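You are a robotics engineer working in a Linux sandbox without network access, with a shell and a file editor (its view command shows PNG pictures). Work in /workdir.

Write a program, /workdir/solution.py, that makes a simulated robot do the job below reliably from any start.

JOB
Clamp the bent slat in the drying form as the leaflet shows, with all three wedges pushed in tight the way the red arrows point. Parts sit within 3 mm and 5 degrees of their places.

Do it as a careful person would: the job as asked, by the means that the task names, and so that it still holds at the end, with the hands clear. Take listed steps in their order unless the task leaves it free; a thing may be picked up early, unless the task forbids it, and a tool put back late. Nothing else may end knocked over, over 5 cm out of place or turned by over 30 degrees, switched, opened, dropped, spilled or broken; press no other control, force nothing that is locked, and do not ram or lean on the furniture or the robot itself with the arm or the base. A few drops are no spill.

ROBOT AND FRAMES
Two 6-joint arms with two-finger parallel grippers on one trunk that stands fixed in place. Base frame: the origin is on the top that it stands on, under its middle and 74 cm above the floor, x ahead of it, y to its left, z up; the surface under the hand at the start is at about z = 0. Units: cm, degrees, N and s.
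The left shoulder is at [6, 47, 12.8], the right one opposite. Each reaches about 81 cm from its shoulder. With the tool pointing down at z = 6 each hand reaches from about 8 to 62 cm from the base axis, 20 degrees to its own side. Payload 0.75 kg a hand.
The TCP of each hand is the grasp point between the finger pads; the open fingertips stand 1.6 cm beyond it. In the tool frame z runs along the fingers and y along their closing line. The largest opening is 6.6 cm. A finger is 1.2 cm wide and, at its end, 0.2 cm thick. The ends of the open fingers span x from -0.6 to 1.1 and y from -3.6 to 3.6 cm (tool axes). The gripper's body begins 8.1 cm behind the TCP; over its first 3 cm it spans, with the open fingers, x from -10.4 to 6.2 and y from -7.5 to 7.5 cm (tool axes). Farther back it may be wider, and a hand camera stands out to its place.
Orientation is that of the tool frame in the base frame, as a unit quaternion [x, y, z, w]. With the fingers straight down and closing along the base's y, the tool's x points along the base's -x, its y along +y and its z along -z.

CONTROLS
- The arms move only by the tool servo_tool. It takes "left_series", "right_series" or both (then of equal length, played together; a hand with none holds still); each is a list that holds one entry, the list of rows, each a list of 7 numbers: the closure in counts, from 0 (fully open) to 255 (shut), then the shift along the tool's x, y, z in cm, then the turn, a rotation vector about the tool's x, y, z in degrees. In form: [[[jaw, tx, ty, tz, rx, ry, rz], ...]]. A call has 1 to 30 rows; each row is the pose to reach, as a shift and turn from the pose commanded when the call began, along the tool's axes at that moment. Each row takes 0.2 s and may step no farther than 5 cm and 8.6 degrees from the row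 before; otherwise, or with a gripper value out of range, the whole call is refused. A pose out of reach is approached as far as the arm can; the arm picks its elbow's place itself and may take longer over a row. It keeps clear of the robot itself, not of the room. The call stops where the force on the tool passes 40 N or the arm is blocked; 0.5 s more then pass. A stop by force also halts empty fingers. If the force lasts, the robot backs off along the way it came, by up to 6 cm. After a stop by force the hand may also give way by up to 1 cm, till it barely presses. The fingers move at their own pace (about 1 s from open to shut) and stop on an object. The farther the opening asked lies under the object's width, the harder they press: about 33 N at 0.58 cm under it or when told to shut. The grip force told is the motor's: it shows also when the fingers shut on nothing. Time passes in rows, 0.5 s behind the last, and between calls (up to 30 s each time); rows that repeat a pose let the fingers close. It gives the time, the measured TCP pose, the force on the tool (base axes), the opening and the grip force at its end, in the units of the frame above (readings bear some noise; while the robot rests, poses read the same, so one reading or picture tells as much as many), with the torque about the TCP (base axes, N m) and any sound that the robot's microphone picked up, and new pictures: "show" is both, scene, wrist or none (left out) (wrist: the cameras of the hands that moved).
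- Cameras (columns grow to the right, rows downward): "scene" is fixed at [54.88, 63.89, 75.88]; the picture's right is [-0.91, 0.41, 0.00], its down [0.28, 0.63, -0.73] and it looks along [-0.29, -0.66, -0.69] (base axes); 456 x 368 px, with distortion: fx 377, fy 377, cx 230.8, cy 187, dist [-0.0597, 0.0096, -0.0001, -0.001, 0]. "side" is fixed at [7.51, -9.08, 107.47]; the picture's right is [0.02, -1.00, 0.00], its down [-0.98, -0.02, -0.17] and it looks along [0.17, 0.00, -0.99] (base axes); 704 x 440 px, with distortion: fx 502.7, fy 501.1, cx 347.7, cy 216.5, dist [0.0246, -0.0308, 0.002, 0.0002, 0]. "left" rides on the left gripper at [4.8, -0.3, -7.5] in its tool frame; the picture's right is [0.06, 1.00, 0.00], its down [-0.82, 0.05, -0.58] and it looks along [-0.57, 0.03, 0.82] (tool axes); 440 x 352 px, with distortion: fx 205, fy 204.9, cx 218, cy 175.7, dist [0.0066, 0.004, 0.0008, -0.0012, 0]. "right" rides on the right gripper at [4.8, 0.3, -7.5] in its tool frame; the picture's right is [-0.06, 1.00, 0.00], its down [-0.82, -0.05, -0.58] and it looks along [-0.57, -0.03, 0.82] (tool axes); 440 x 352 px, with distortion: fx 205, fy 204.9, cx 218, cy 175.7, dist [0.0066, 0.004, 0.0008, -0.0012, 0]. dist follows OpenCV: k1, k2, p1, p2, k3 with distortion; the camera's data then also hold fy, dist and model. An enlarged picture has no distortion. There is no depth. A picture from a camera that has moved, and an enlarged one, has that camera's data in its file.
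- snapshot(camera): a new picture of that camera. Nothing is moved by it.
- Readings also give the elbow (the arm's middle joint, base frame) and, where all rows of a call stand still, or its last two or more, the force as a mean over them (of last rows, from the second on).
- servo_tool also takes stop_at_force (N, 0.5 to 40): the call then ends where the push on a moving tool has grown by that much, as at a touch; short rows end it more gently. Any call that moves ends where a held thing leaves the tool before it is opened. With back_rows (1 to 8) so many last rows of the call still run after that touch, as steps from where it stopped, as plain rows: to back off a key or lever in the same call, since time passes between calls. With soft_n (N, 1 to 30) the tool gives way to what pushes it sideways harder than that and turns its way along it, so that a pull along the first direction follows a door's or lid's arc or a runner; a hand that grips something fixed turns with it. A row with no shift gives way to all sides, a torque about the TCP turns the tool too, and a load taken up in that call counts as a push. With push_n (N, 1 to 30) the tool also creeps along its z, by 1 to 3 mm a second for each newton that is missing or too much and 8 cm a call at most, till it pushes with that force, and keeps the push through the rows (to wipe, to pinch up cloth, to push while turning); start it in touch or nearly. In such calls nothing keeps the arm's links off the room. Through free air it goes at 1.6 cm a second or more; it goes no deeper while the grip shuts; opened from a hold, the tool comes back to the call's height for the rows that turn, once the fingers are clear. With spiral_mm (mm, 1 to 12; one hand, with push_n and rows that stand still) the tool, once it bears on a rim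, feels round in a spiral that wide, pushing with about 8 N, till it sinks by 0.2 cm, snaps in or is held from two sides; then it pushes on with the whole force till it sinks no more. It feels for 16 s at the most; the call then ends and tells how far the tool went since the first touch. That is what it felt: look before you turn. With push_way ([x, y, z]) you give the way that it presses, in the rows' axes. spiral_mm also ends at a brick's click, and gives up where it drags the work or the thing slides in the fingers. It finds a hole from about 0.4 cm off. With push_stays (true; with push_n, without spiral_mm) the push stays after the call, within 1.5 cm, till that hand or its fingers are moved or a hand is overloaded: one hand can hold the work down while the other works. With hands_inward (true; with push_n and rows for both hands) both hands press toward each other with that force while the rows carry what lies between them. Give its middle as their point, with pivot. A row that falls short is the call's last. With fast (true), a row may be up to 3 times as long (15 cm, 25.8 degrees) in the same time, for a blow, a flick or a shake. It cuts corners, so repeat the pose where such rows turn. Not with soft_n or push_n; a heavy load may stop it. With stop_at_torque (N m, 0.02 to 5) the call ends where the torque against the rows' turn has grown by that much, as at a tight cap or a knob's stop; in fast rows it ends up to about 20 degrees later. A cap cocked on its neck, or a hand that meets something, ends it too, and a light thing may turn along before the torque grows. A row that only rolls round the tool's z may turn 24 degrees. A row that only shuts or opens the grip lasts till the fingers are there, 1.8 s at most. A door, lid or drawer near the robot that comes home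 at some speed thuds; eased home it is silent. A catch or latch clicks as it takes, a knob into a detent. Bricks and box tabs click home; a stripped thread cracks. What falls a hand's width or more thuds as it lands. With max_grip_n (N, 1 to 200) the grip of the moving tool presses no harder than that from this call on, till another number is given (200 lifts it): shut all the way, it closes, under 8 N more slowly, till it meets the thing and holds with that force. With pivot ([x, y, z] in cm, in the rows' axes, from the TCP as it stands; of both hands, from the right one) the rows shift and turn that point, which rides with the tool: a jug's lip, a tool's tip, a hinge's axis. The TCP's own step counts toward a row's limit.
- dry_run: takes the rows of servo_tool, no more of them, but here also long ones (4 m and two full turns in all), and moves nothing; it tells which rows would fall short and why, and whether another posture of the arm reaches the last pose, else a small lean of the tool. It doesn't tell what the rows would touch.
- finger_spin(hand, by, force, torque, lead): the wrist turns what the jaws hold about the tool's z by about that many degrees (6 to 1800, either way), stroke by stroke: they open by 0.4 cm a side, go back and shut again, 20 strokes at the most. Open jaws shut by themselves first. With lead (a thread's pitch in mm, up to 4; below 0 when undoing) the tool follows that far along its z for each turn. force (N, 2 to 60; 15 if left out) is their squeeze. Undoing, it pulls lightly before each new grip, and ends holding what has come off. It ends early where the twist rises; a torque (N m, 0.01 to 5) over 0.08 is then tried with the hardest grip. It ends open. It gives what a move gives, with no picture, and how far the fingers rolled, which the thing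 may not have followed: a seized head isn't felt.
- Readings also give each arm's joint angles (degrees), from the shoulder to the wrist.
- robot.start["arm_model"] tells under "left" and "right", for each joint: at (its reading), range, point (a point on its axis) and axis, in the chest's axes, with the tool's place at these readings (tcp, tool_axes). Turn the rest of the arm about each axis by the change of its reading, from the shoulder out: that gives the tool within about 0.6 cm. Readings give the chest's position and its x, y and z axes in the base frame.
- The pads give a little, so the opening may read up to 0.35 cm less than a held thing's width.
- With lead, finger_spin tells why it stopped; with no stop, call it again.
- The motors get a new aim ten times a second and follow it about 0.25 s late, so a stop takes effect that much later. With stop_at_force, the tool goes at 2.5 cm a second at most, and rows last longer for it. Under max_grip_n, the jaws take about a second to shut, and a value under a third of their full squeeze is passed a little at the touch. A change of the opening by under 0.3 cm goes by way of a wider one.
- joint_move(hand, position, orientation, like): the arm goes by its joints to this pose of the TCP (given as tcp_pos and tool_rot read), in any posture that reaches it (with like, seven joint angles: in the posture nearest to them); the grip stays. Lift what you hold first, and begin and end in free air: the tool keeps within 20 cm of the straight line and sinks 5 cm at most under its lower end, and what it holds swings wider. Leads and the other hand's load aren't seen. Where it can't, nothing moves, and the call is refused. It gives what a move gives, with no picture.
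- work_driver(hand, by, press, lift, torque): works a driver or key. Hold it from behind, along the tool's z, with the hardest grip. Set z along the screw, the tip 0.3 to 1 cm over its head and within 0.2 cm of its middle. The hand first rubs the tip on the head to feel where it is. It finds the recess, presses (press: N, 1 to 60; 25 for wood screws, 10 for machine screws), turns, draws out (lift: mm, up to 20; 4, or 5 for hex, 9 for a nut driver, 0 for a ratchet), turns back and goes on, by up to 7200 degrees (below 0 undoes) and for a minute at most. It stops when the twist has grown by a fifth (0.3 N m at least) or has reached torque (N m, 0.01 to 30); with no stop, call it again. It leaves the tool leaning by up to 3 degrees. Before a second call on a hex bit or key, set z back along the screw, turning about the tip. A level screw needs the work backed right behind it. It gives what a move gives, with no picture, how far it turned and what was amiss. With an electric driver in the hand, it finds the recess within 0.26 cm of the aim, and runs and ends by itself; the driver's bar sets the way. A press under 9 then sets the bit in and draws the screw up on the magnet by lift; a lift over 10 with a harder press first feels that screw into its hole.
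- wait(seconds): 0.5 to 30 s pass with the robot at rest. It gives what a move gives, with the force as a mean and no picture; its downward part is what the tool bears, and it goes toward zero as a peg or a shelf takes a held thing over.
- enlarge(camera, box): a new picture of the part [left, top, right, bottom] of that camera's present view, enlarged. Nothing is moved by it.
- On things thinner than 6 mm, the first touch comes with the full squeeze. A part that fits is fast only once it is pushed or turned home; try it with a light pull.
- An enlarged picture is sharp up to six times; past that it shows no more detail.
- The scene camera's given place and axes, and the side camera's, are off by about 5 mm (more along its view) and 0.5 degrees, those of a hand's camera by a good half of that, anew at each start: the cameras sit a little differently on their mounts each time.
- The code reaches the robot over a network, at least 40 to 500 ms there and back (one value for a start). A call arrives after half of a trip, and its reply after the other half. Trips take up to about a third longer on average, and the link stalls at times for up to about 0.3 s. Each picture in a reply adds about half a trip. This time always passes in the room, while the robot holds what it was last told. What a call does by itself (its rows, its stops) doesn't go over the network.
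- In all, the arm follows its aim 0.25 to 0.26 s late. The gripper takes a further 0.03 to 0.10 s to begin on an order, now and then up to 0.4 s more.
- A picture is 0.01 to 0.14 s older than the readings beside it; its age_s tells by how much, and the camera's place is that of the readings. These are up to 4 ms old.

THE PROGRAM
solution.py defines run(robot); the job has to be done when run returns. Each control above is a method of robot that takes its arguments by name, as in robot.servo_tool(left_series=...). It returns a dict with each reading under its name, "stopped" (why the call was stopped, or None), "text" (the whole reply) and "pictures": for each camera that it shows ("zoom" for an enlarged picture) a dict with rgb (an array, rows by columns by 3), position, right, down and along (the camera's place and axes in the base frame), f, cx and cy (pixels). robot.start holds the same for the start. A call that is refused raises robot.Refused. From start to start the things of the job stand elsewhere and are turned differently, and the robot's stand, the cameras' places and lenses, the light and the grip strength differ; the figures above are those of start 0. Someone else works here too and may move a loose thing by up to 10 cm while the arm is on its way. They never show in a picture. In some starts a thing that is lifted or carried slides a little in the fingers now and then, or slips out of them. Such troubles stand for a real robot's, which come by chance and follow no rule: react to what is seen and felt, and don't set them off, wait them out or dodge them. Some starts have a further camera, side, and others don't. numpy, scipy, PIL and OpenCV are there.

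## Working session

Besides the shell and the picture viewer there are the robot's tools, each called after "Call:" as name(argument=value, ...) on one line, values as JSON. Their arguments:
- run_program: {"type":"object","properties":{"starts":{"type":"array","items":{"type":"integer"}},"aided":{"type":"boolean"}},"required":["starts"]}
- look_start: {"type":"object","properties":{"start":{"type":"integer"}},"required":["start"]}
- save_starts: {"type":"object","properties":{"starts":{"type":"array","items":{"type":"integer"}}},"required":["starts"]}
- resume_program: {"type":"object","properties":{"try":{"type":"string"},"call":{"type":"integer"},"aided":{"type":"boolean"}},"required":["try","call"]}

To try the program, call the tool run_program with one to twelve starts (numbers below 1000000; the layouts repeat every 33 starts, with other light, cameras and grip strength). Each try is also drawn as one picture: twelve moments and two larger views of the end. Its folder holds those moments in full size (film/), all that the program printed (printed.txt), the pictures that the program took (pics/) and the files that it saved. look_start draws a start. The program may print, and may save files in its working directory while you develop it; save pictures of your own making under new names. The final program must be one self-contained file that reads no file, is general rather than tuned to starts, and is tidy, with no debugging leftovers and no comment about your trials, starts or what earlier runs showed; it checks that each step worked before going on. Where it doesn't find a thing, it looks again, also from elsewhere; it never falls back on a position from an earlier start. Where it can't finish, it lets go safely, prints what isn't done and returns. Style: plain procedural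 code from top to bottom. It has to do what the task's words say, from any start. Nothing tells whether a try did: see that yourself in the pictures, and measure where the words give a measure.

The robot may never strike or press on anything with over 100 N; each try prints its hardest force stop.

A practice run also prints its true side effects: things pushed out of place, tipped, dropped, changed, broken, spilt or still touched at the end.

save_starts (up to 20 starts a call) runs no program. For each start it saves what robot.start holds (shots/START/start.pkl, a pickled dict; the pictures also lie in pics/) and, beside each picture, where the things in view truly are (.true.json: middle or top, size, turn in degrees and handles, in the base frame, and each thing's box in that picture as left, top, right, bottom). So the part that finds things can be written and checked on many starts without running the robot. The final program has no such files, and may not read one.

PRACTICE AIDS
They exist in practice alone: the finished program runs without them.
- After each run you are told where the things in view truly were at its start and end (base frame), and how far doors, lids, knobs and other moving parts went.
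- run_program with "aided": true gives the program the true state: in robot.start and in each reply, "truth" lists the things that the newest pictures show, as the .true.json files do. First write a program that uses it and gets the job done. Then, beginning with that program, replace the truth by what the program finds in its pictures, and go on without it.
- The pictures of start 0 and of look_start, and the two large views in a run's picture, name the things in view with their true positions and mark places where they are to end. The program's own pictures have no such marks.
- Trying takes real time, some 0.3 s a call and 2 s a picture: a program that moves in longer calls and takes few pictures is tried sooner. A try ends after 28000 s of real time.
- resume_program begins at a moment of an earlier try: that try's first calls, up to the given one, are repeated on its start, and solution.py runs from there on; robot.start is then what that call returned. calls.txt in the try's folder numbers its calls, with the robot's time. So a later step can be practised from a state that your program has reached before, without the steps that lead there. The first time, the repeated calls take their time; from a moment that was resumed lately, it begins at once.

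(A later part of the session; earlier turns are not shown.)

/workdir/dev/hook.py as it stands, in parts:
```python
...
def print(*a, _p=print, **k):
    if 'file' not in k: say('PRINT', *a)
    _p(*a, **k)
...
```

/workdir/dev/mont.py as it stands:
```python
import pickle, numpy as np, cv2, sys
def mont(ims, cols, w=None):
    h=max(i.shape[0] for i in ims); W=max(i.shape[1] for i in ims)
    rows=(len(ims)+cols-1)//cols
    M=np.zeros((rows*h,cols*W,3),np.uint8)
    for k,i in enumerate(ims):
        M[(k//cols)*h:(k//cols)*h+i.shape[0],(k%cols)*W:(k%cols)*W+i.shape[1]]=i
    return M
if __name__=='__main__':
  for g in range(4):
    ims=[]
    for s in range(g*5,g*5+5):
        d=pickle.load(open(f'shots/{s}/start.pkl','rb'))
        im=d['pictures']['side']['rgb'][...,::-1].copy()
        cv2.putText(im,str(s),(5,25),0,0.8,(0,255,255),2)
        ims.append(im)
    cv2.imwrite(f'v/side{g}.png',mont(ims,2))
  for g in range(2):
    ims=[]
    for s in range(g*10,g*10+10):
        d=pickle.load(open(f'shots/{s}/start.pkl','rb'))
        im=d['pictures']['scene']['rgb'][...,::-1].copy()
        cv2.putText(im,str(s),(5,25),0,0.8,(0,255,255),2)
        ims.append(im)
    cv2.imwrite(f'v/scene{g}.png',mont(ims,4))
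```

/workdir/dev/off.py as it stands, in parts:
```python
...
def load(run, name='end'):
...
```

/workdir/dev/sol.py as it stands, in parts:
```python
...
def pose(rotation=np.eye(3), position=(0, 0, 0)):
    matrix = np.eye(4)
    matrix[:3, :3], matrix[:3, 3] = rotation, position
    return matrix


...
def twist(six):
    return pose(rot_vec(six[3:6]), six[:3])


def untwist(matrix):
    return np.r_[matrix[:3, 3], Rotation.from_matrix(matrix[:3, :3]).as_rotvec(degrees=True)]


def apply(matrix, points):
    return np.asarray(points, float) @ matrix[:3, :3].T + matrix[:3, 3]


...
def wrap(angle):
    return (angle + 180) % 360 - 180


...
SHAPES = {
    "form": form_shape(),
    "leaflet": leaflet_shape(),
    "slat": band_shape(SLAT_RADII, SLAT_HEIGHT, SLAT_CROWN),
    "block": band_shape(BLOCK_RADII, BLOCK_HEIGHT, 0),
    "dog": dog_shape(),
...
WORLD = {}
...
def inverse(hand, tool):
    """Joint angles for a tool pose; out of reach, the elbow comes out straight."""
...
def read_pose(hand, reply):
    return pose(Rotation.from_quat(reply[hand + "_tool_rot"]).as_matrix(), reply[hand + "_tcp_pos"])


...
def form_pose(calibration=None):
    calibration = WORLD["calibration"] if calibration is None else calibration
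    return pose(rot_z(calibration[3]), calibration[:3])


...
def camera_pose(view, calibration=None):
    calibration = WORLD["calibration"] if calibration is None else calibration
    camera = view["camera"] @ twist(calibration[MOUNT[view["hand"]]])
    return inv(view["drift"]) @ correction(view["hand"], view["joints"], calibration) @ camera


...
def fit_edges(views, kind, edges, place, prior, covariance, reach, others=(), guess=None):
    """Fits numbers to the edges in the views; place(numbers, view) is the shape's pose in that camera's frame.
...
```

```bash
cd /workdir && cat src/90_run.py; cat dev/o.sh dev/fits.py dev/off.py dev/lag.py dev/sends.py; ls runs
```

```text
# ---------------------------------------------------------------- the job
# Places are given in the form's frame. A station is one hole with its arrow, dog and wedge.
# A wedge has taken up the play when its middle is abreast of its dog; driven on, it only levers the dog out.

STEPS = [("slat", None), ("block", None)] + [(kind, station) for kind in ("dog", "wedge") for station in range(3)]
SET_DOWN_GAP = {"slat": 1.6, "block": 3.1}
WEDGE_ANGLE = np.degrees(np.arctan(0.1))
TIGHT = -0.03


def place_of(kind, station):
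    if kind == "slat":
        return shift(ARC_CENTRE - np.mean(SLAT_RADII), 0, BOARD_TOP + SLAT_HEIGHT / 2)
    if kind == "block":
        return shift(ARC_CENTRE - np.mean(BLOCK_RADII), 0, BOARD_TOP + BLOCK_HEIGHT / 2)
    if kind == "dog":
        return shift(*HOLES[station], BOARD_TOP - PIN_LENGTH + DOG_LENGTH / 2)
    return wedge_place(station, 0, 0)


def wedge_place(station, short, gap):
    """A wedge with one face along the block, that far short of tight and that far off the block."""
    face = station_frame(STATIONS[station], BLOCK_RADII[1] + gap, BOARD_TOP + WEDGE_HEIGHT / 2)
    return face @ shift(0.22 - short, 0.875, 0) @ pose(rot_z(-WEDGE_ANGLE))


def arrow_direction(station):
    return (form_pose() @ station_frame(STATIONS[station], 0))[:3, 0]


def misplacement(thing, station):
    """A part's shift and turn from its place, in that place's axes."""
    local = inv(form_pose() @ place_of(thing["kind"], station)) @ thing["pose"]
    error = min((untwist(local @ twin) for twin in SYMMETRIES[thing["kind"]]), key=lambda error: norm(error[3:]))
    return error * [1, 1, 1, 1, 1, thing["kind"] != "dog"]


def near_place(thing, station):
    """Whether a part is in its place or only wants a push to get there."""
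    x, y, z, *tilt, yaw = misplacement(thing, station)
    if thing["kind"] == "dog":
        return np.hypot(x, y) < 0.4 and abs(z) < 0.35 and norm(tilt) < 4.5
    if thing["kind"] == "wedge":
        return -4 < x < 1.2 and abs(y) < 0.7 and abs(z) < 0.5 and norm(tilt) < 7 and abs(yaw) < 12
    return -SET_DOWN_GAP[thing["kind"]] - 1.2 < x < 0.5 and abs(y) < 0.7 - 0.4 * x and abs(z) < 0.5 and norm(tilt) < 4 and abs(yaw) < 7


def occupant(kind, station):
    return next((thing for thing in WORLD["things"] if thing["kind"] == kind and near_place(thing, station)), None)


def look_on_form(things, unlike=(), facing=None):
    """Measures parts against the form, the first of which has to be seen; gives the view."""
    kind = things[0]["kind"]
    view = look_at(np.vstack([corners_of(thing) for thing in things]), 25 if kind in BANDS else 20, unlike, things, facing)
    align_on_form(view)
    views = with_close_up(view, *things)
    for thing in things:
        thing["loose"] = {"dog": 1.5, "wedge": 0.6}.get(thing["kind"], 0.4)
        thing["seen"] = lies_as_known(views, thing, 0.7, 0.3 if kind == "dog" else 0.06)
    return view


def inspect(thing, station):
    """Looks at a part on the form, if need be from a second side, and gives its misplacement."""
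    view = look_on_form([thing])
    if not thing["seen"] or not near_place(thing, station):
        look_on_form([thing], [view["tool"]])
    thing["settled"] = thing["seen"] and near_place(thing, station)
    if not thing["settled"]:
        thing["lost"] = True
        raise Trouble(f"the {thing['kind']} isn't seen at its place")
    return misplacement(thing, station)


def fetch(kind, goal):
    """Picks up the handiest loose part of a kind with a grip that suits the goal; gives hand and goal for that grip."""
    for _ in range(7):
        loose = [thing for thing in WORLD["things"] if thing["kind"] == kind and not thing.get("settled")]
        plans = [(plan_carry(thing, goal, False), thing) for thing in loose]
        if min(plan["cost"] for plan, _ in plans) > 14:
            plans = [(plan_carry(thing, goal), thing) for thing in loose]
        plan, thing = min(plans, key=lambda entry: entry[0]["cost"])
        if plan["cost"] == np.inf:
            raise Trouble(f"there is no way to grip the {kind} and bring it to its place")
        if pick_up(thing, plan):
            if plan["final"]:
                return plan["hand"], plan["to"]
            set_aside(plan["hand"], plan["to"])
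    raise Trouble(f"the {kind} can't be picked up")


def bring_band(kind):
    """Stands the slat or the block on the board, a little before its place."""
    hand, goal = fetch(kind, form_pose() @ shift(-SET_DOWN_GAP[kind], 0, 0) @ place_of(kind, None))
    goal = carry_over(hand, goal, 4.5) @ goal
    lower(hand, above(goal, 0.7), 0.1)
    move(hand, above(tool_for(hand, goal), -0.2), 0.6)
    return let_go(hand)


def bring_dog(station):
    """Leads a dog's pin into its hole and lets it drop home."""
    hand, goal = fetch("dog", form_pose() @ place_of("dog", station))
    drift = carry_over(hand, goal, PIN_LENGTH + 3.5)
    move(hand, above(tool_for(hand, drift @ goal), PIN_LENGTH + 2.0))
    aim = align_on_form(measure_in_hand(hand, 0.3)) @ goal
    for height in (1.4, 0.9, 0.4, -0.2, -0.8, -1.3):
        lower(hand, above(aim, PIN_LENGTH + height), np.inf, step=0.4)
    if (tool_pose(hand) @ WORLD["held"][hand]["in_hand"])[2, 3] > aim[2, 3] + PIN_LENGTH - 0.7:
        raise Trouble("the dog's pin doesn't go into its hole")
    thing = let_go(hand)
    thing["pose"] = goal
    return thing


def bring_wedge(station):
    """Lowers a wedge beside its dog and slides its thin end in between dog and block."""
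    place = form_pose() @ wedge_place(station, 1.7, 0.19)
    hand, goal = fetch("wedge", place)
    entry, thin_end = form_pose() @ wedge_place(station, 4.1, 0.42) @ inv(place) @ goal, (3.2, 0, 0)
    drift = carry_over(hand, entry, 4.5)
    lower(hand, above(drift @ entry, 3.5), 0.1, thin_end)
    lower(hand, above(drift @ entry, 0.3), 0.12, thin_end)
    for height in (0.2, -0.1):
        lower(hand, above(drift @ goal, height), np.inf, step=0.6)
    return let_go(hand)


def seat_band(thing):
    """Pushes the slat or the block home against what is behind it; tells whether it had to."""
    point = [-np.ptp(SLAT_RADII if thing["kind"] == "slat" else BLOCK_RADII) / 2, 0,
             1.3 - (SLAT_HEIGHT if thing["kind"] == "slat" else BLOCK_HEIGHT) / 2]
    covered = occupant(*(("block", None) if thing["kind"] == "slat" else ("wedge", 1)))
    for pushes in range(4):
        error = inspect(thing, None)
        if covered or error[0] > -0.2:
            return pushes > 0
        spot, direction = apply(thing["pose"], point), form_pose()[:3, 0]
        push(thing, plan_push(thing, spot, direction, -error[0], nearest_hands(spot)), direction, 0, 0.3 - error[0])
        thing["pose"] = form_pose() @ place_of(thing["kind"], None)
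    raise Trouble(f"the {thing['kind']} doesn't go home")


def wedge_excess(wedge, station):
    """How far a wedge stands past tight, measured against its dog from two sides."""
    dog, poses, offsets = occupant("dog", station), [], []
    while dog and len(poses) < 4 and (len(offsets) < 2 or len(offsets) < 3 and np.ptp(offsets) > 0.06):
        poses.append(look_on_form([wedge, dog], poses, bearing(arrow_direction(station)) - 90)["tool"])
        if wedge["seen"] and dog["seen"]:
            foot = apply(dog["pose"], [0, 0, PIN_LENGTH - DOG_LENGTH / 2])
            offsets.append((wedge["pose"][:3, 3] - foot) @ arrow_direction(station))
    if not offsets or not near_place(wedge, station):
        inspect(wedge, station)
        raise Trouble("the wedge can't be measured against its dog")
    wedge["settled"] = True
    return np.median(offsets) - TIGHT


def seat_wedge(wedge, station):
    """Pushes a wedge along its arrow till it is tight, or eases it back from too far; tells whether it had to.

    The first push stops short. Later ones keep its stance and add what the pictures show to be missing.
    """
    way = 0
    for pushes in range(7):
        excess = wedge_excess(wedge, station)
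        if -0.05 < excess < 0.045 or not pushes and -0.09 < excess < 0.065:
            return pushes > 0
        direction, length = -np.sign(excess) * arrow_direction(station), abs(excess)
        if way != np.sign(excess):
            spot = apply(wedge["pose"], [np.sign(excess) * 3.2, 0, -0.2])
            stance = plan_push(wedge, spot, direction, length, nearest_hands(spot))
            way, went, length = np.sign(excess), 0, length - 0.3
        went = push(wedge, stance, direction, went, went + length)
    raise Trouble("the wedge doesn't come to be tight")


def see_to(kind, station):
    """Does one step of the leaflet or finds it done; tells whether anything had to be moved."""
    thing = occupant(kind, station)
    fresh = thing is None
    if fresh:
        thing = bring_band(kind) if kind in BANDS else bring_dog(station) if kind == "dog" else bring_wedge(station)
    if kind == "dog":
        inspect(thing, station)
        return fresh
    return (seat_band(thing) if kind in BANDS else seat_wedge(thing, station)) or fresh


def recover():
    """Frees the hands after a trouble and finds the parts whose whereabouts are in doubt."""
    for hand in SHOULDER:
        if hand in WORLD["held"]:
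            empty_hand(hand)["lost"] = True
        withdraw(hand)
    for thing in list(WORLD["things"]):
        if thing.get("lost") and any(thing is other for other in WORLD["things"]):
            find_again(thing)
            thing["lost"] = False


def begin(robot):
    WORLD.clear()
    WORLD.update(robot=robot, reply=robot.start, things=[], held={}, shunned=[], form_found=False, wall=np.inf,
                 calibration=np.r_[30.0, -5.0, np.zeros(26)], covariance=np.diag(CALIBRATION_SPREAD ** 2),
                 table_colours={hand: [] for hand in SHOULDER},
                 arms={hand: {"command": read_pose(hand, robot.start), "bias": np.zeros(6), "jaw": FULL_OPENING, "in_step": False}
                       for hand in SHOULDER})
    WORLD["first_views"] = {hand: make_view(hand, robot.start["pictures"][hand], robot.start) for hand in SHOULDER}


def get_bearings():
    """Calibrates both arms on the form, and finds the leaflet and the parts."""
    views, WORLD["things"] = [], []
    for hand in ("right", "left"):
        take_over(hand)
        views += calibrate(hand)[:1]
        views += survey(hand)
        if hand == "right":
            WORLD["things"].append(find_leaflet(views))
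            WORLD["wall"] = apply(WORLD["things"][0]["pose"], [LEAFLET_DEPTH + 2, 0, 0])[0]
        for view in views:
            if view["hand"] == hand:
                calibrate_on_form(view)
    take_stock(views)


def clear_away():
    """Lets go of what is still held and parks both arms."""
    for hand in sorted(SHOULDER, key=lambda hand: hand not in WORLD["held"]):
        try:
            if hand in WORLD["held"]:
                empty_hand(hand)
            withdraw(hand)
            park(hand)
        except (Trouble, WORLD["robot"].Refused) as trouble:
            print(f"the {hand} arm isn't parked:", trouble)


def run(robot):
    """Goes through the leaflet's steps till one whole pass finds every part in its place."""
    begin(robot)
    oriented, left_to_do = False, list(STEPS)
    for _ in range(12):
        try:
            recover()
            if not oriented:
                get_bearings()
                oriented = True
            left_to_do, moved = list(STEPS), False
            for step in STEPS:
                moved |= see_to(*step)
                left_to_do.remove(step)
            if not moved:
                break
        except (Trouble, robot.Refused) as trouble:
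            print("trouble:", trouble)
    clear_away()
    if left_to_do:
        print("not done:", ", ".join(kind if station is None else f"{kind} {station + 1}" for kind, station in left_to_do))
    else:
        print("the slat is clamped")
#!/bin/bash
# o.sh run [from-time] : shows a run's log
d=$(ls -d /workdir/runs/$1* | tail -1); awk -v t=${2:-0} -v u=${3:-99999} '$1>=t && $1<=u' $d/out.txt | cut -c1-${W:-200}
import sys; sys.path.insert(0,'/workdir/dev')
from off import *
# fits.py run view ids...  : overlays the last fit of each kind in these views
d=pickle.load(open(f'/workdir/runs/{sys.argv[1]}/end.pkl','rb')); WORLD.update(d['W']); ims=[]
for k in map(int,sys.argv[2:]):
    hand,pic,rep=d['views'][k]; v=make_view(hand,pic,rep); v['id']=k
    f=v['focal']; M=np.array([[f[0],0,pic['cx']],[0,f[1],pic['cy']],[0,0,1]]); v['rgb']=cv2.undistort(pic['rgb'],M,np.array(pic.get('dist',np.zeros(5)),float))
    v['rgb']=np.uint8(255*(v['rgb']/255.)**0.75); sc=1.2; im=bgr(v,sc); last={}
    for kind,pl,share,n in d['fits']:
        for i,placed in pl:
            if i==k: last[kind]=placed
    for kind,placed in last.items():
        e=visible_edges(v,placed,SHAPES[kind]['edges'],kind,())
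        if len(e):
            for u in project(v,apply(placed,e[:,:3])): cv2.circle(im,tuple(np.int32((u+0.5)*sc*16-8)),9,(255,120,0) if kind=='form' else (0,255,0),-1,cv2.LINE_AA,4)
    ims.append(im)
cv2.imwrite('/workdir/v/a.png',mont(ims,3))
import sys, pickle, json, importlib
sys.path.insert(0,'/workdir/dev')
import numpy as np, cv2
import sol as S
from sol import *
from mont import mont
np.set_printoptions(precision=2, suppress=True, linewidth=200)
def load(run, name='end'):
    d=pickle.load(open(f'/workdir/runs/{run}/{name}.pkl','rb'))
    WORLD.clear(); WORLD.update(d['W'])
    vs=[]
    for k,(hand,pic,rep) in enumerate(d['views']):
        v=make_view(hand,pic,rep); v['id']=k; v['pic']=pic; v['reply']=rep
        f=np.array([pic['f'],pic.get('fy',pic['f'])]); M=np.array([[f[0],0,pic['cx']],[0,f[1],pic['cy']],[0,0,1]])
        v['rgb']=cv2.undistort(pic['rgb'],M,np.array(pic.get('dist',np.zeros(5)),float))
        vs.append(v)
    return d,vs
def bgr(v,sc=1):
    im=v['rgb'][...,::-1].copy()
    if sc!=1: im=cv2.resize(im,None,fx=sc,fy=sc,interpolation=cv2.INTER_CUBIC if sc>1 else cv2.INTER_AREA)
    cv2.putText(im,str(v['id']),(3,14),0,0.5,(0,255,255),1)
    return im
def draw(im,v,thing,sc=1,col=(0,255,0),others=()):
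    placed=inv(camera_pose(v))@thing['pose']
    if 'edges' in SHAPES[thing['kind']]:
        e=visible_edges(v,placed,SHAPES[thing['kind']]['edges'],thing['kind'],others)
    else: e=SHAPES[thing['kind']]['skin']
    if not len(e): return
    p=apply(placed,e[:,:3]); p=p[p[:,2]>1]
    for u in project(v,p):
        if abs(u).max()<5000: cv2.circle(im,tuple(np.int32((u+0.5)*sc*16-8)),10,col,-1,cv2.LINE_AA,4)
KIND={'bent slat':'slat','curved clamping block':'block','bench dog':'dog','wedge':'wedge','dog stand':'stand','leaflet':'leaflet'}
def truth_things(T):
    out=[]
    for t in T:
        k=KIND.get(t['name']); c=np.array(t['centre'],float); y=t['yaw']
        if not k: continue
        if k=='slat': P=pose(rot_z(y+90),c)@shift(-1.64,0,0)
        if k=='block': P=pose(rot_z(y+90),c)@shift(-1.7,0,0)
        if k=='wedge': P=pose(rot_z(y+180),c)
        if k=='stand': P=pose(rot_z(y+90),c)
        if k=='dog': P=pose(rot_z(y-90)@rot_y(t.get('tilt',0)),c)
        if k=='leaflet': P=pose(rot_z(y+90)@rot_x(90),[c[0],c[1],0])@shift(-9.65,0,0)
        out.append({'kind':k,'pose':P,'t':t})
    return out
import sys; sys.path.insert(0,'/workdir/dev')
from off import *
import glob
def feats(hand,q):
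    # gravity lever features per joint
    sh=SHOULDER[hand]; el=elbow_of(hand,q); T=forward(hand,q); wr=apply(T,[0,0,-20]); out=rot_z(q[0])[:,0]
    fore=rot_z(q[0])@rot_y(q[1]+q[2]); axes=[np.array([0,0,1.]),rot_z(q[0])[:,1],rot_z(q[0])[:,1],fore[:,2],(fore@rot_z(q[3]))[:,1],T[:3,2]]
    pts=[sh,sh,el,wr,wr,wr]; masses=[((sh+el)/2,0.8,1),((el+wr)/2,0.8,2),(wr,0.4,2),(apply(T,[0,0,-11]),0.8,5)]
    return np.array([sum(m*np.cross(c-p,[0,0,-1])@a for c,m,k in masses if k>=j) for j,(a,p) in enumerate(zip(axes,pts))])/100
if __name__=='__main__':
  rows=[]
  for run in sorted(glob.glob('/workdir/runs/019_*')+glob.glob('/workdir/runs/020_*')):
    d=pickle.load(open(run+'/end.pkl','rb'))
    for e in d['log']:
        if e['ok']:
            P=np.vstack([e['before'][0],e['path']]); dq=e['read']-e['before'][1]
            s=np.zeros(6)
            for j in range(6):
                back=P[-1,j]-P[::-1,j]; k=np.argmax(abs(back)>0.02); 
                mono=np.sign(back[k]); ext=(back*mono); stop=np.argmax(np.r_[np.diff(ext)<-0.02,True])
                if mono and dq[j]*mono>0.25 and (stop>=len(P)-1 or ext[stop]>3): s[j]=mono
            rows.append(dict(run=run[-10:],hand=e['hand'],lag=e['cmd']-e['read'],s=s,g=feats(e['hand'],e['read']),dq=dq,z=forward(e['hand'],e['read'])[2,3],held=e['held'],n=len(P),last=P[-1]-P[-2]))
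  pickle.dump(rows,open('/workdir/dev/lag.pkl','wb'))
  for j in range(6):
    print('joint',j)
    for run in sorted({r['run'] for r in rows}):
      line=''
      for hand in ('left','right'):
        R=[r for r in rows if r['run']==run and r['hand']==hand and r['s'][j] and r['z']>7]
        if len(R)<20 or j not in (0,1,2,4) or run[-1] not in '1369': continue
        g=np.array([r['g'][j] for r in R]); s=np.array([r['s'][j] for r in R]); y=np.array([r['lag'][j] for r in R])
        A=np.c_[np.ones(len(g)),g-g.mean(),s,s*(abs(g)-abs(g).mean())]; x=np.linalg.lstsq(A,y,rcond=1e-3)[0]
        line+=' %s n%d g%.2f±%.2f %s rms %.2f'%(hand[0],len(R),g.mean(),g.std(),x,np.std(y-A@x))
      if line: print(' ',run[-6:],line)
import sys; sys.path.insert(0,'/workdir/dev')
from off import *
# sends.py run t0 t1 : fingertip (form frame) and joints per call
d=pickle.load(open(f'/workdir/runs/{sys.argv[1]}/end.pkl','rb')); WORLD.update(d['W']); F=inv(form_pose())
for e in d['log']:
    if float(sys.argv[2])<=e['t']<=float(sys.argv[3]):
        h=e['hand']; o=WORLD['calibration'][OFFSETS[h]]
        print('%.1f'%e['t'],h[0],'read',apply(F@forward(h,e['read']+o),FINGERTIP),'cmd',apply(F@forward(h,e['cmd']+o),FINGERTIP),'lag',e['cmd']-e['read'],'dq',e['read']-e['before'][1])
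001_start0
003_start0
004_start0
004_start8
005_start0
006_start0
007_start0
008_start1
008_start10
008_start11
008_start16
008_start2
008_start3
008_start4
008_start5
008_start6
008_start7
008_start8
008_start9
009_start8
010_start7
011_start7
012_start7
013_start7
014_start7
014_start8
014_start9
015_start6
015_start7
016_start6
017_start7
018_start6
019_start6
019_start7
019_start9
020_start0
020_start1
020_start10
020_start2
020_start3
020_start4
020_start5
020_start8
021_start0
```

```bash
cd /workdir && cat > dev/lag2.py <<'EOF'
import pickle, numpy as np
np.set_printoptions(precision=2, suppress=True, linewidth=200)
rows=pickle.load(open('/workdir/dev/lag.pkl','rb'))
for j in range(6):
    R=[r for r in rows if r['s'][j] and r['z']>7]
    g=np.array([r['g'][j] for r in R]); s=np.array([r['s'][j] for r in R]); y=np.array([r['lag'][j] for r in R]); dq=np.array([abs(r['dq'][j]) for r in R]); last=np.array([r['last'][j] for r in R]); held=np.array([r['held'] for r in R])
    A=np.c_[np.ones(len(g)),g,s,s*abs(g),held,held*s]
    w=np.ones(len(g))
    for _ in range(10):
        x=np.linalg.lstsq(A*w[:,None],y*w,rcond=1e-4)[0]; e=y-A@x; w=1/np.sqrt(1+(e/0.15)**2)
    print(j,len(R),'g range',np.percentile(g,[2,50,98]),x,'mad',np.median(abs(e)).round(3),'rms',e.std().round(3))
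    for lo,hi in ((0.25,0.6),(0.6,1.5),(1.5,4),(4,10),(10,30),(30,300)):
        m=(dq>lo)&(dq<=hi)
        if m.sum()>10: print('    dq',lo,hi,m.sum(),'s*e mean %.3f sd %.3f'%((s*e)[m].mean(),(s*e)[m].std()))
    if j in (0,1,2,4):
      for run in sorted({r['run'] for r in R}):
        line=''
        for hand in ('left','right'):
            m=np.array([r['run']==run and r['hand']==hand for r in R])
            if m.sum()>20:
                pl=(A[m][:,2:4]@x[2:4]); b=np.linalg.lstsq(np.c_[np.ones(m.sum()),pl]*w[m,None],e[m]*w[m],rcond=None)[0]; line+=' %s bias %.2f playscale %.2f'%(hand[0],b[0],1+b[1])
        print('     ',run[-7:],line)
EOF
python3 dev/lag2.py
```

```text
0 1134 g range [0. 0. 0.] [-0.01 -0.    0.15  0.    0.01 -0.03] mad 0.086 rms 0.256
    dq 0.25 0.6 142 s*e mean -0.006 sd 0.275
    dq 0.6 1.5 80 s*e mean -0.005 sd 0.315
    dq 1.5 4 133 s*e mean -0.022 sd 0.222
    dq 4 10 160 s*e mean -0.001 sd 0.322
    dq 10 30 350 s*e mean 0.002 sd 0.233
    dq 30 300 269 s*e mean 0.024 sd 0.238
      _start6  l bias -0.00 playscale 0.83 r bias 0.00 playscale 1.13
      _start7 
      _start9  l bias 0.04 playscale 1.06 r bias 0.03 playscale 1.01
      _start0  l bias 0.01 playscale 0.86 r bias -0.00 playscale 0.79
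      _start1  r bias -0.05 playscale 1.11
      _start2  l bias 0.01 playscale 0.95 r bias 0.01 playscale 0.97
      _start3  l bias -0.00 playscale 0.87 r bias -0.02 playscale 0.90
      _start4  l bias 0.05 playscale 1.20 r bias 0.01 playscale 1.06
      _start5  l bias -0.01 playscale 1.01 r bias 0.00 playscale 0.92
      _start8  l bias -0.01 playscale 0.97 r bias -0.02 playscale 1.10
      start10  r bias -0.00 playscale 0.96
1 1298 g range [0.31 0.76 1.06] [-0.01 -1.21  0.16  0.74 -0.04  0.01] mad 0.116 rms 0.406
    dq 0.25 0.6 138 s*e mean 0.004 sd 0.257
    dq 0.6 1.5 122 s*e mean -0.015 sd 0.404
    dq 1.5 4 217 s*e mean 0.060 sd 0.561
    dq 4 10 304 s*e mean -0.013 sd 0.415
    dq 10 30 381 s*e mean 0.027 sd 0.405
    dq 30 300 136 s*e mean 0.000 sd 0.189
      _start6  l bias -0.01 playscale 0.99 r bias 0.00 playscale 1.02
      _start7 
      _start9  l bias 0.01 playscale 1.03 r bias 0.03 playscale 1.00
      _start0  l bias 0.02 playscale 0.95 r bias -0.02 playscale 0.97
      _start1  r bias -0.07 playscale 0.99
      _start2  r bias -0.02 playscale 1.02
      _start3  l bias 0.01 playscale 1.03 r bias -0.02 playscale 1.00
      _start4  l bias -0.05 playscale 1.03 r bias 0.04 playscale 0.96
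      _start5  l bias -0.02 playscale 1.01 r bias 0.01 playscale 0.97
      _start8  l bias 0.01 playscale 1.00 r bias 0.03 playscale 1.01
      start10  r bias 0.02 playscale 1.01
2 1283 g range [0.4  0.47 0.51] [-0.27 -0.47  0.64 -0.5  -0.01  0.  ] mad 0.158 rms 0.532
    dq 0.25 0.6 102 s*e mean 0.040 sd 0.502
    dq 0.6 1.5 152 s*e mean -0.058 sd 0.399
    dq 1.5 4 189 s*e mean 0.009 sd 0.444
    dq 4 10 285 s*e mean -0.057 sd 0.587
    dq 10 30 389 s*e mean 0.060 sd 0.542
    dq 30 300 166 s*e mean 0.086 sd 0.643
      _start6  l bias 0.02 playscale 0.95 r bias 0.02 playscale 0.95
      _start7 
      _start9  l bias -0.03 playscale 0.99 r bias -0.02 playscale 0.98
      _start0  l bias -0.02 playscale 0.99 r bias -0.03 playscale 1.02
      _start1  r bias 0.01 playscale 1.06
      _start2  r bias 0.03 playscale 0.91
      _start3  l bias -0.04 playscale 0.98 r bias 0.01 playscale 0.95
      _start4  l bias 0.05 playscale 0.92 r bias -0.02 playscale 1.05
      _start5  l bias 0.01 playscale 1.04 r bias 0.02 playscale 0.99
      _start8  l bias -0.05 playscale 0.99 r bias 0.00 playscale 1.08
      start10  r bias -0.00 playscale 1.04
3 897 g range [-0.03  0.    0.03] [ 0.   -7.46  0.11  0.83  0.01 -0.01] mad 0.116 rms 0.681
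    dq 0.25 0.6 199 s*e mean 0.010 sd 0.461
    dq 0.6 1.5 132 s*e mean -0.040 sd 0.663
    dq 1.5 4 136 s*e mean -0.082 sd 0.546
    dq 4 10 97 s*e mean -0.037 sd 1.115
    dq 10 30 279 s*e mean 0.025 sd 0.563
    dq 30 300 54 s*e mean -0.198 sd 1.133
4 1292 g range [-0.03  0.    0.03] [ 0.01 -2.14  0.21  0.09  0.01  0.  ] mad 0.156 rms 0.48
    dq 0.25 0.6 88 s*e mean 0.028 sd 0.473
    dq 0.6 1.5 161 s*e mean 0.005 sd 0.307
    dq 1.5 4 165 s*e mean 0.003 sd 0.640
    dq 4 10 335 s*e mean 0.011 sd 0.464
    dq 10 30 432 s*e mean 0.055 sd 0.518
    dq 30 300 111 s*e mean 0.029 sd 0.287
      _start6  l bias -0.03 playscale 0.93 r bias 0.01 playscale 1.05
      _start7 
      _start9  l bias 0.00 playscale 0.92 r bias 0.00 playscale 0.86
      _start0  l bias -0.01 playscale 1.03 r bias 0.03 playscale 1.14
      _start1  l bias 0.00 playscale 1.24 r bias 0.02 playscale 0.97
      _start2  r bias -0.02 playscale 1.05
      _start3  l bias 0.02 playscale 0.97 r bias -0.03 playscale 0.89
      _start4  l bias -0.01 playscale 1.04 r bias 0.00 playscale 0.99
      _start5  l bias -0.01 playscale 0.98 r bias 0.00 playscale 0.91
      _start8  l bias 0.04 playscale 1.01 r bias -0.00 playscale 0.97
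      start10  r bias -0.01 playscale 1.14
5 1296 g range [-0. -0.  0.] [-0.02  0.    0.19  0.   -0.03 -0.11] mad 0.158 rms 0.577
    dq 0.25 0.6 155 s*e mean -0.009 sd 0.344
    dq 0.6 1.5 148 s*e mean -0.028 sd 0.377
    dq 1.5 4 146 s*e mean -0.057 sd 0.361
    dq 4 10 146 s*e mean -0.147 sd 0.920
    dq 10 30 177 s*e mean 0.093 sd 0.788
    dq 30 300 524 s*e mean 0.045 sd 0.511
```

```bash
cd /workdir && cat > dev/lag3.py <<'EOF'
import pickle, sys, numpy as np
np.set_printoptions(precision=2, suppress=True, linewidth=200)
rows=pickle.load(open('/workdir/dev/lag.pkl','rb'))
R=[r for r in rows if r['run'].endswith(sys.argv[1]) and r['hand']==sys.argv[2]]
for k,r in enumerate(R):
    g=r['g'][1]; e=r['lag']-np.array([0,-1.21*g,-0.5,0,0,0])-r['s']*np.array([0.15,0.16+0.74*g,0.4,0.11,0.21,0.19])
    if (r['s']!=0).sum()>=4: print(k,'n%2d z%4.1f'%(r['n'],r['z']),' '.join('%5.2f'%x if s else '  .  ' for x,s in zip(e,r['s'])))
EOF
python3 dev/lag3.py start9 right | head -90
```

```text
0 n 8 z27.3  0.01 -0.32  0.42   .   -0.09  0.02
1 n16 z20.1 -0.10 -0.09  0.17   .    0.00 -0.18
2 n23 z17.0 -0.03  0.06 -0.15  0.12  0.31  0.03
3 n13 z18.0  0.12 -0.35  0.58 -0.22 -0.59  0.12
5 n14 z29.1  0.01  0.23  0.00   .   -0.03 -0.14
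6 n14 z29.1  0.11 -0.12  0.10   .    0.01  0.17
7 n21 z30.0  0.13 -0.07  0.21 -0.10 -0.04 -0.10
9 n 8 z30.2  0.17  0.13 -0.05   .    0.14   .  
10 n 7 z30.0  0.11 -0.16  0.18 -0.04 -0.01 -0.11
11 n 8 z29.0 -0.12 -0.43  0.66   .     .   -0.23
12 n11 z28.6 -0.33 -0.29  0.40 -0.13   .   -0.55
14 n16 z13.9 -0.10 -0.10   .     .    0.45 -0.20
16 n 5 z10.0 -0.08 -0.15 -0.01 -0.14  0.37   .  
18 n 7 z 6.4   .   -0.20  0.28  0.06  0.01 -0.12
20 n 2 z 6.2   .     .    0.08  0.14 -0.18 -0.16
23 n 6 z 9.9   .   -0.20  0.26  0.15 -0.15 -0.45
24 n23 z12.8 -0.13 -0.03 -0.10  0.03   .   -0.05
25 n 3 z12.4 -0.09   .   -0.24  0.09  0.30 -0.07
34 n11 z15.2   .    0.18 -0.26   .    0.10 -0.64
36 n 6 z15.3 -0.14  0.12 -0.16  0.06 -0.03 -0.34
38 n17 z14.5 -0.38  0.17 -0.00   .   -0.09 -0.34
40 n 6 z10.3  0.05  0.55 -0.27  0.29 -0.01   .  
41 n 2 z10.1 -0.05  0.31 -0.22   .     .   -0.06
42 n 7 z 6.6   .    0.05 -0.00  0.09  0.06  0.21
45 n 6 z10.0   .    0.00 -0.04  0.08 -0.13 -0.02
46 n28 z12.3  0.00  0.01  0.03 -0.17   .    0.20
47 n 3 z12.1 -0.05   .   -0.04 -0.01   .   -0.26
50 n 4 z10.4   .     .   -0.36 -0.52  0.16  0.30
51 n 5 z 9.7 -0.03  0.09   .   -0.14  0.25 -0.26
53 n 5 z 8.5  0.05 -0.03  0.02 -0.03  0.02   .  
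56 n11 z15.1 -0.03 -0.05  0.12  0.15 -0.19 -0.04
58 n 5 z16.5 -0.16  0.09  0.02  0.18  0.05 -0.19
60 n26 z10.4 -0.12   .   -0.10   .    0.25 -0.05
62 n 5 z 6.7 -0.24 -0.40  0.44  0.02 -0.02 -0.26
64 n 5 z 4.9  0.05 -0.08  0.07   .    0.05   .  
67 n 6 z 7.9   .    0.15 -0.07   .    0.07 -0.15
68 n42 z12.6  0.10 -0.21   .   -0.02 -0.31  0.16
69 n 3 z11.8   .     .   -0.18  0.14  0.09 -0.25
73 n 6 z 8.2  0.23  0.01 -0.41   .    0.08  0.25
77 n 8 z 7.9   .    0.09 -0.67  0.17  0.35 -0.21
82 n 5 z15.1  0.02  0.11 -0.35  0.07  0.28 -0.20
83 n19 z28.5  0.10  0.32   .     .    0.44  0.39
85 n24 z11.1  0.20  0.09 -0.01  0.02  0.15  0.13
87 n 6 z 7.0  0.16 -0.06  0.18   .   -0.14  0.32
88 n 2 z 6.5   .     .    0.30 -0.22 -0.15  0.40
89 n 5 z 4.6   .    0.14 -0.13  0.00  0.06 -0.02
90 n 2 z 4.6   .    0.08  0.02 -0.12   .    0.40
92 n 6 z 7.3   .    0.11 -0.28 -0.09  0.04 -0.02
93 n16 z12.7 -0.20  0.34   .    0.00   .   -0.22
95 n 4 z11.1  0.09 -0.09  0.12   .   -0.08   .  
96 n 2 z10.8   .     .   -0.08  0.20  0.02 -0.20
99 n 6 z 8.5   .   -0.03  0.04   .    0.06  0.04
100 n 2 z 7.8   .   -0.16   .   -0.02  0.19 -0.26
101 n 8 z 7.8  0.04  0.33 -0.61   .    0.53 -0.36
104 n 9 z13.5 -0.04   .   -0.03   .   -0.08  0.06
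106 n11 z14.9 -0.15 -0.02  0.05  0.32 -0.25 -0.07
108 n26 z16.0 -0.09  0.17 -0.24  0.06   .   -0.01
110 n24 z 9.8  0.14   .    0.08  0.02 -0.34  0.22
113 n 6 z 6.5 -0.02 -0.20  0.20  0.42 -0.10 -0.28
115 n 5 z 6.3  0.05 -0.02 -0.13   .     .   -0.07
116 n 5 z 6.4  0.00  0.06 -0.15  0.04  0.07 -0.08
119 n 3 z 6.3   .   -0.06 -0.14  0.08   .    0.04
125 n 3 z 6.2   .    0.15  0.03  0.04   .    0.19
126 n 7 z12.2   .   -0.23  0.53  0.65 -0.60 -0.68
128 n 4 z15.5  0.06   .    0.19  0.32 -0.20  0.06
130 n26 z15.8  0.14  0.14 -0.31   .     .    0.10
132 n44 z14.6  0.15 -0.04  0.07 -0.37 -0.16  0.18
134 n29 z10.9  0.12 -0.09  0.15 -0.19 -0.35 -0.04
136 n 5 z 6.5   .    0.05 -0.82   .    0.59  0.04
138 n 5 z 5.2   .    0.20 -0.22 -0.11  0.04   .  
143 n 3 z12.0  0.23  0.12  0.03  0.09  0.10  0.63
144 n 4 z10.9  0.07  0.05  0.08   .    0.08 -0.17
145 n 6 z 7.7   .    0.09 -0.05   .    0.13 -0.14
149 n 8 z 7.7 -0.12 -0.01 -0.10   .   -0.12 -0.21
152 n 9 z13.5   .   -0.07  0.28   .   -0.37 -0.40
154 n 4 z15.9  0.02  0.15 -0.18 -0.09  0.09 -0.02
156 n21 z15.8  0.15  0.13 -0.22   .    0.20 -0.14
158 n44 z16.1  0.10 -0.06  0.07   .     .    0.12
160 n13 z 9.8 -0.03   .   -0.17  0.09  0.03  0.07
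161 n 6 z 6.7   .    0.04  0.25  0.45 -0.50 -0.06
162 n 4 z 6.2   .   -0.12 -0.09  0.27 -0.18   .  
163 n 6 z 6.6  0.40   .    0.34   .   -0.54  0.20
164 n 5 z 6.3  0.13 -0.30  0.49  0.19 -0.07 -0.10
171 n 3 z 6.3  0.16  0.06  0.09  0.12 -0.06  0.30
172 n 7 z12.2   .   -0.02 -0.05  0.18  0.31 -0.05
174 n 9 z16.3  0.16  0.38 -0.57 -0.05  0.41  0.06
176 n21 z15.7  0.26  0.07 -0.09  0.12  0.23 -0.00
178 n21 z15.8  0.14 -0.29  0.38 -0.34   .    0.21
180 n19 z19.5  0.10  0.05 -0.22   .    0.13  0.23
182 n 3 z19.0  0.10  0.09 -0.11 -0.15 -0.20  0.19
```

```bash
cd /workdir && cat > dev/noise.py <<'EOF'
import sys; sys.path.insert(0,'/workdir/dev')
from off import *
np.set_printoptions(precision=3)
d=pickle.load(open(f'/workdir/runs/{sys.argv[1]}/end.pkl','rb')); WORLD.update(d['W'])
M=[];J=[];J2=[]
for hand,pic,rep in d['views'][2:]:
    if hand!='right' or pic['f']>260: continue
    cam=pose(Rotation.from_matrix(np.c_[pic['right'],pic['down'],pic['along']]).as_matrix(),pic['position'])
    T=read_pose(hand,rep); M.append(inv(T)@cam)
    q=np.array(rep[hand+'_joint angles']); J.append((q[[0,1,3,4,5,6]],inverse(hand,T),cam))
print(rep['right_tool_rot'],rep['right_tcp_pos'],rep['right_joint angles'],pic['position'],pic['right'])
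E=np.array([untwist(inv(M[0])@m) for m in M]); print('camera in tool sd',E.std(0),len(E))
q=np.array([j[0] for j in J]); qi=np.array([j[1] for j in J]); print(q[:3],qi[:3])
sg=np.array([np.sign(np.corrcoef(q[:,k],qi[:,k])[0,1]) for k in range(6)]); D=wrap(qi-sg*q); print(sg,'mean',np.median(D,0),'sd',D.std(0))
Mm=M[0]@twist(E.mean(0)); qc=np.array([inverse('right',j[2]@inv(Mm)) for j in J]); D=wrap(qc-sg*q); print('camera vs joints',np.median(D,0),D.std(0))
EOF
python3 dev/noise.py 019_start9; python3 dev/noise.py 020_start1
```

```text
[0.913, -0.388, 0.12, 0.039] [30.35, -10.42, 15.48] [62.7, 18.5, 0.0, 80.1, -14.1, 84.9, -69.6] [ 32.06 -12.62  24.01] [-0.755 -0.655 -0.038]
camera in tool sd [0.067 0.056 0.044 0.059 0.05  0.076] 63
[[ 61.3   5.1  75.1   0.  101.1  61.3]
 [ 57.6  18.3  70.6   2.2  89.8 -12.7]
 [ 60.4  23.6  68.1   3.   87.  100. ]] [[ 61.342   5.15   75.023  -0.048 101.107  61.333]
 [ 57.539  18.268  70.585   2.305  89.823 -12.651]
 [ 60.413  23.653  68.02    2.892  87.079 100.068]]
[1. 1. 1. 1. 1. 1.] mean [ 0.005 -0.054  0.028  0.015 -0.01   0.044] sd [0.035 0.049 0.065 0.06  0.079 0.068]
camera vs joints [-0.044  0.059 -0.134  0.001 -0.012  0.006] [0.082 0.067 0.11  0.046 0.07  0.104]
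[-0.21, 0.951, 0.043, 0.223] [27.21, -23.84, 15.22] [56.3, -20.0, 0.0, 129.3, -18.3, 49.9, 40.6] [ 20.27 -26.74  19.93] [-0.369  0.929  0.013]
camera in tool sd [0.064 0.063 0.041 0.059 0.063 0.064] 75
[[ 61.3   4.9  75.2   0.  101.2  61. ]
 [ 52.6   3.7  90.7  -2.8  85.  -21.3]
 [ 56.1   8.   91.7  -2.6  79.6  91. ]] [[ 61.328   4.896  75.138  -0.051 101.246  61.09 ]
 [ 52.654   3.551  90.864  -2.81   84.944 -21.175]
 [ 56.154   7.977  91.703  -2.6    79.686  91.047]]
[1. 1. 1. 1. 1. 1.] mean [ 0.019 -0.044  0.016 -0.013 -0.011  0.066] sd [0.038 0.051 0.069 0.073 0.071 0.079]
camera vs joints [-0.055  0.041 -0.095 -0.018  0.041  0.017] [0.114 0.103 0.151 0.072 0.106 0.147]
```

```bash
cd /workdir && cat > dev/noise2.py <<'EOF'
import sys; sys.path.insert(0,'/workdir/dev')
from off import *
np.set_printoptions(precision=3)
d,vs=load(sys.argv[1])
vs=[v for v in vs[2:] if v['hand']=='right' and v['focal'][0]<260]
M=[inv(v['tool'])@v['camera'] for v in vs]; E=np.array([untwist(inv(M[0])@m) for m in M]); Mm=M[0]@twist(E.mean(0)); print(Mm, untwist(inv(Mm)@inv(load(sys.argv[1])[1][1]['tool'])@load(sys.argv[1])[1][1]['camera']))
WORLD['things']=[]
A=[];B=[];N=[]
for v in vs:
    to_camera, form = inv(camera_pose(v)), form_pose()
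    # camera pose by the form
    n,cov,share,found=fit_edges([v],'form',SHAPES['form']['edges'],lambda t,_: twist(t)@to_camera@form,np.zeros(6),np.diag(np.square([.3,.3,.3,.3,.3,.3])),0.5,[])
    if share>0.6 and found>90:
        true=form@inv(twist(n)@to_camera@form)
        w={**v,'camera':v['tool']@Mm}
        a=untwist(inv(true)@camera_pose(v)); b=untwist(inv(true)@camera_pose(w)); 
        # error at the point looked at
        p=[0,0,22]; A.append(apply(twist(a),p)-p); B.append(apply(twist(b),p)-p); N.append(B[-1]-A[-1])
A=np.array(A);B=np.array(B); N=np.array(N); print(len(A),'given camera',A.std(0),'tool x mount',B.std(0),'diff',N.std(0))
EOF
for r in 019_start9 020_start1 020_start8 019_start6; do python3 dev/noise2.py $r; done
```

```text
[[-0.059 -0.817 -0.574  4.721]
 [ 0.998 -0.048 -0.034  0.26 ]
 [ 0.    -0.575  0.818 -7.549]
 [ 0.     0.     0.     1.   ]] [ 0.058  0.087  0.027 -0.074  0.01   0.071]
39 given camera [0.044 0.051 0.046] tool x mount [0.087 0.067 0.059] diff [0.075 0.075 0.039]
[[-0.061 -0.817 -0.574  4.696]
 [ 0.998 -0.049 -0.035  0.258]
 [ 0.    -0.575  0.818 -7.544]
 [ 0.     0.     0.     1.   ]] [ 0.035  0.078  0.027  0.001 -0.086  0.01 ]
60 given camera [0.073 0.056 0.114] tool x mount [0.053 0.05  0.096] diff [0.059 0.05  0.04 ]
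[[-0.06  -0.817 -0.574  4.782]
 [ 0.998 -0.048 -0.035  0.223]
 [ 0.001 -0.575  0.818 -7.557]
 [ 0.     0.     0.     1.   ]] [-0.003  0.029  0.023 -0.005 -0.044  0.061]
34 given camera [0.073 0.069 0.069] tool x mount [0.082 0.076 0.067] diff [0.045 0.041 0.028]
[[-0.06  -0.816 -0.575  4.819]
 [ 0.998 -0.049 -0.034  0.317]
 [-0.001 -0.576  0.817 -7.581]
 [ 0.     0.     0.     1.   ]] [-0.067 -0.05  -0.037  0.066  0.119  0.042]
30 given camera [0.056 0.064 0.051] tool x mount [0.079 0.084 0.061] diff [0.059 0.054 0.034]
```

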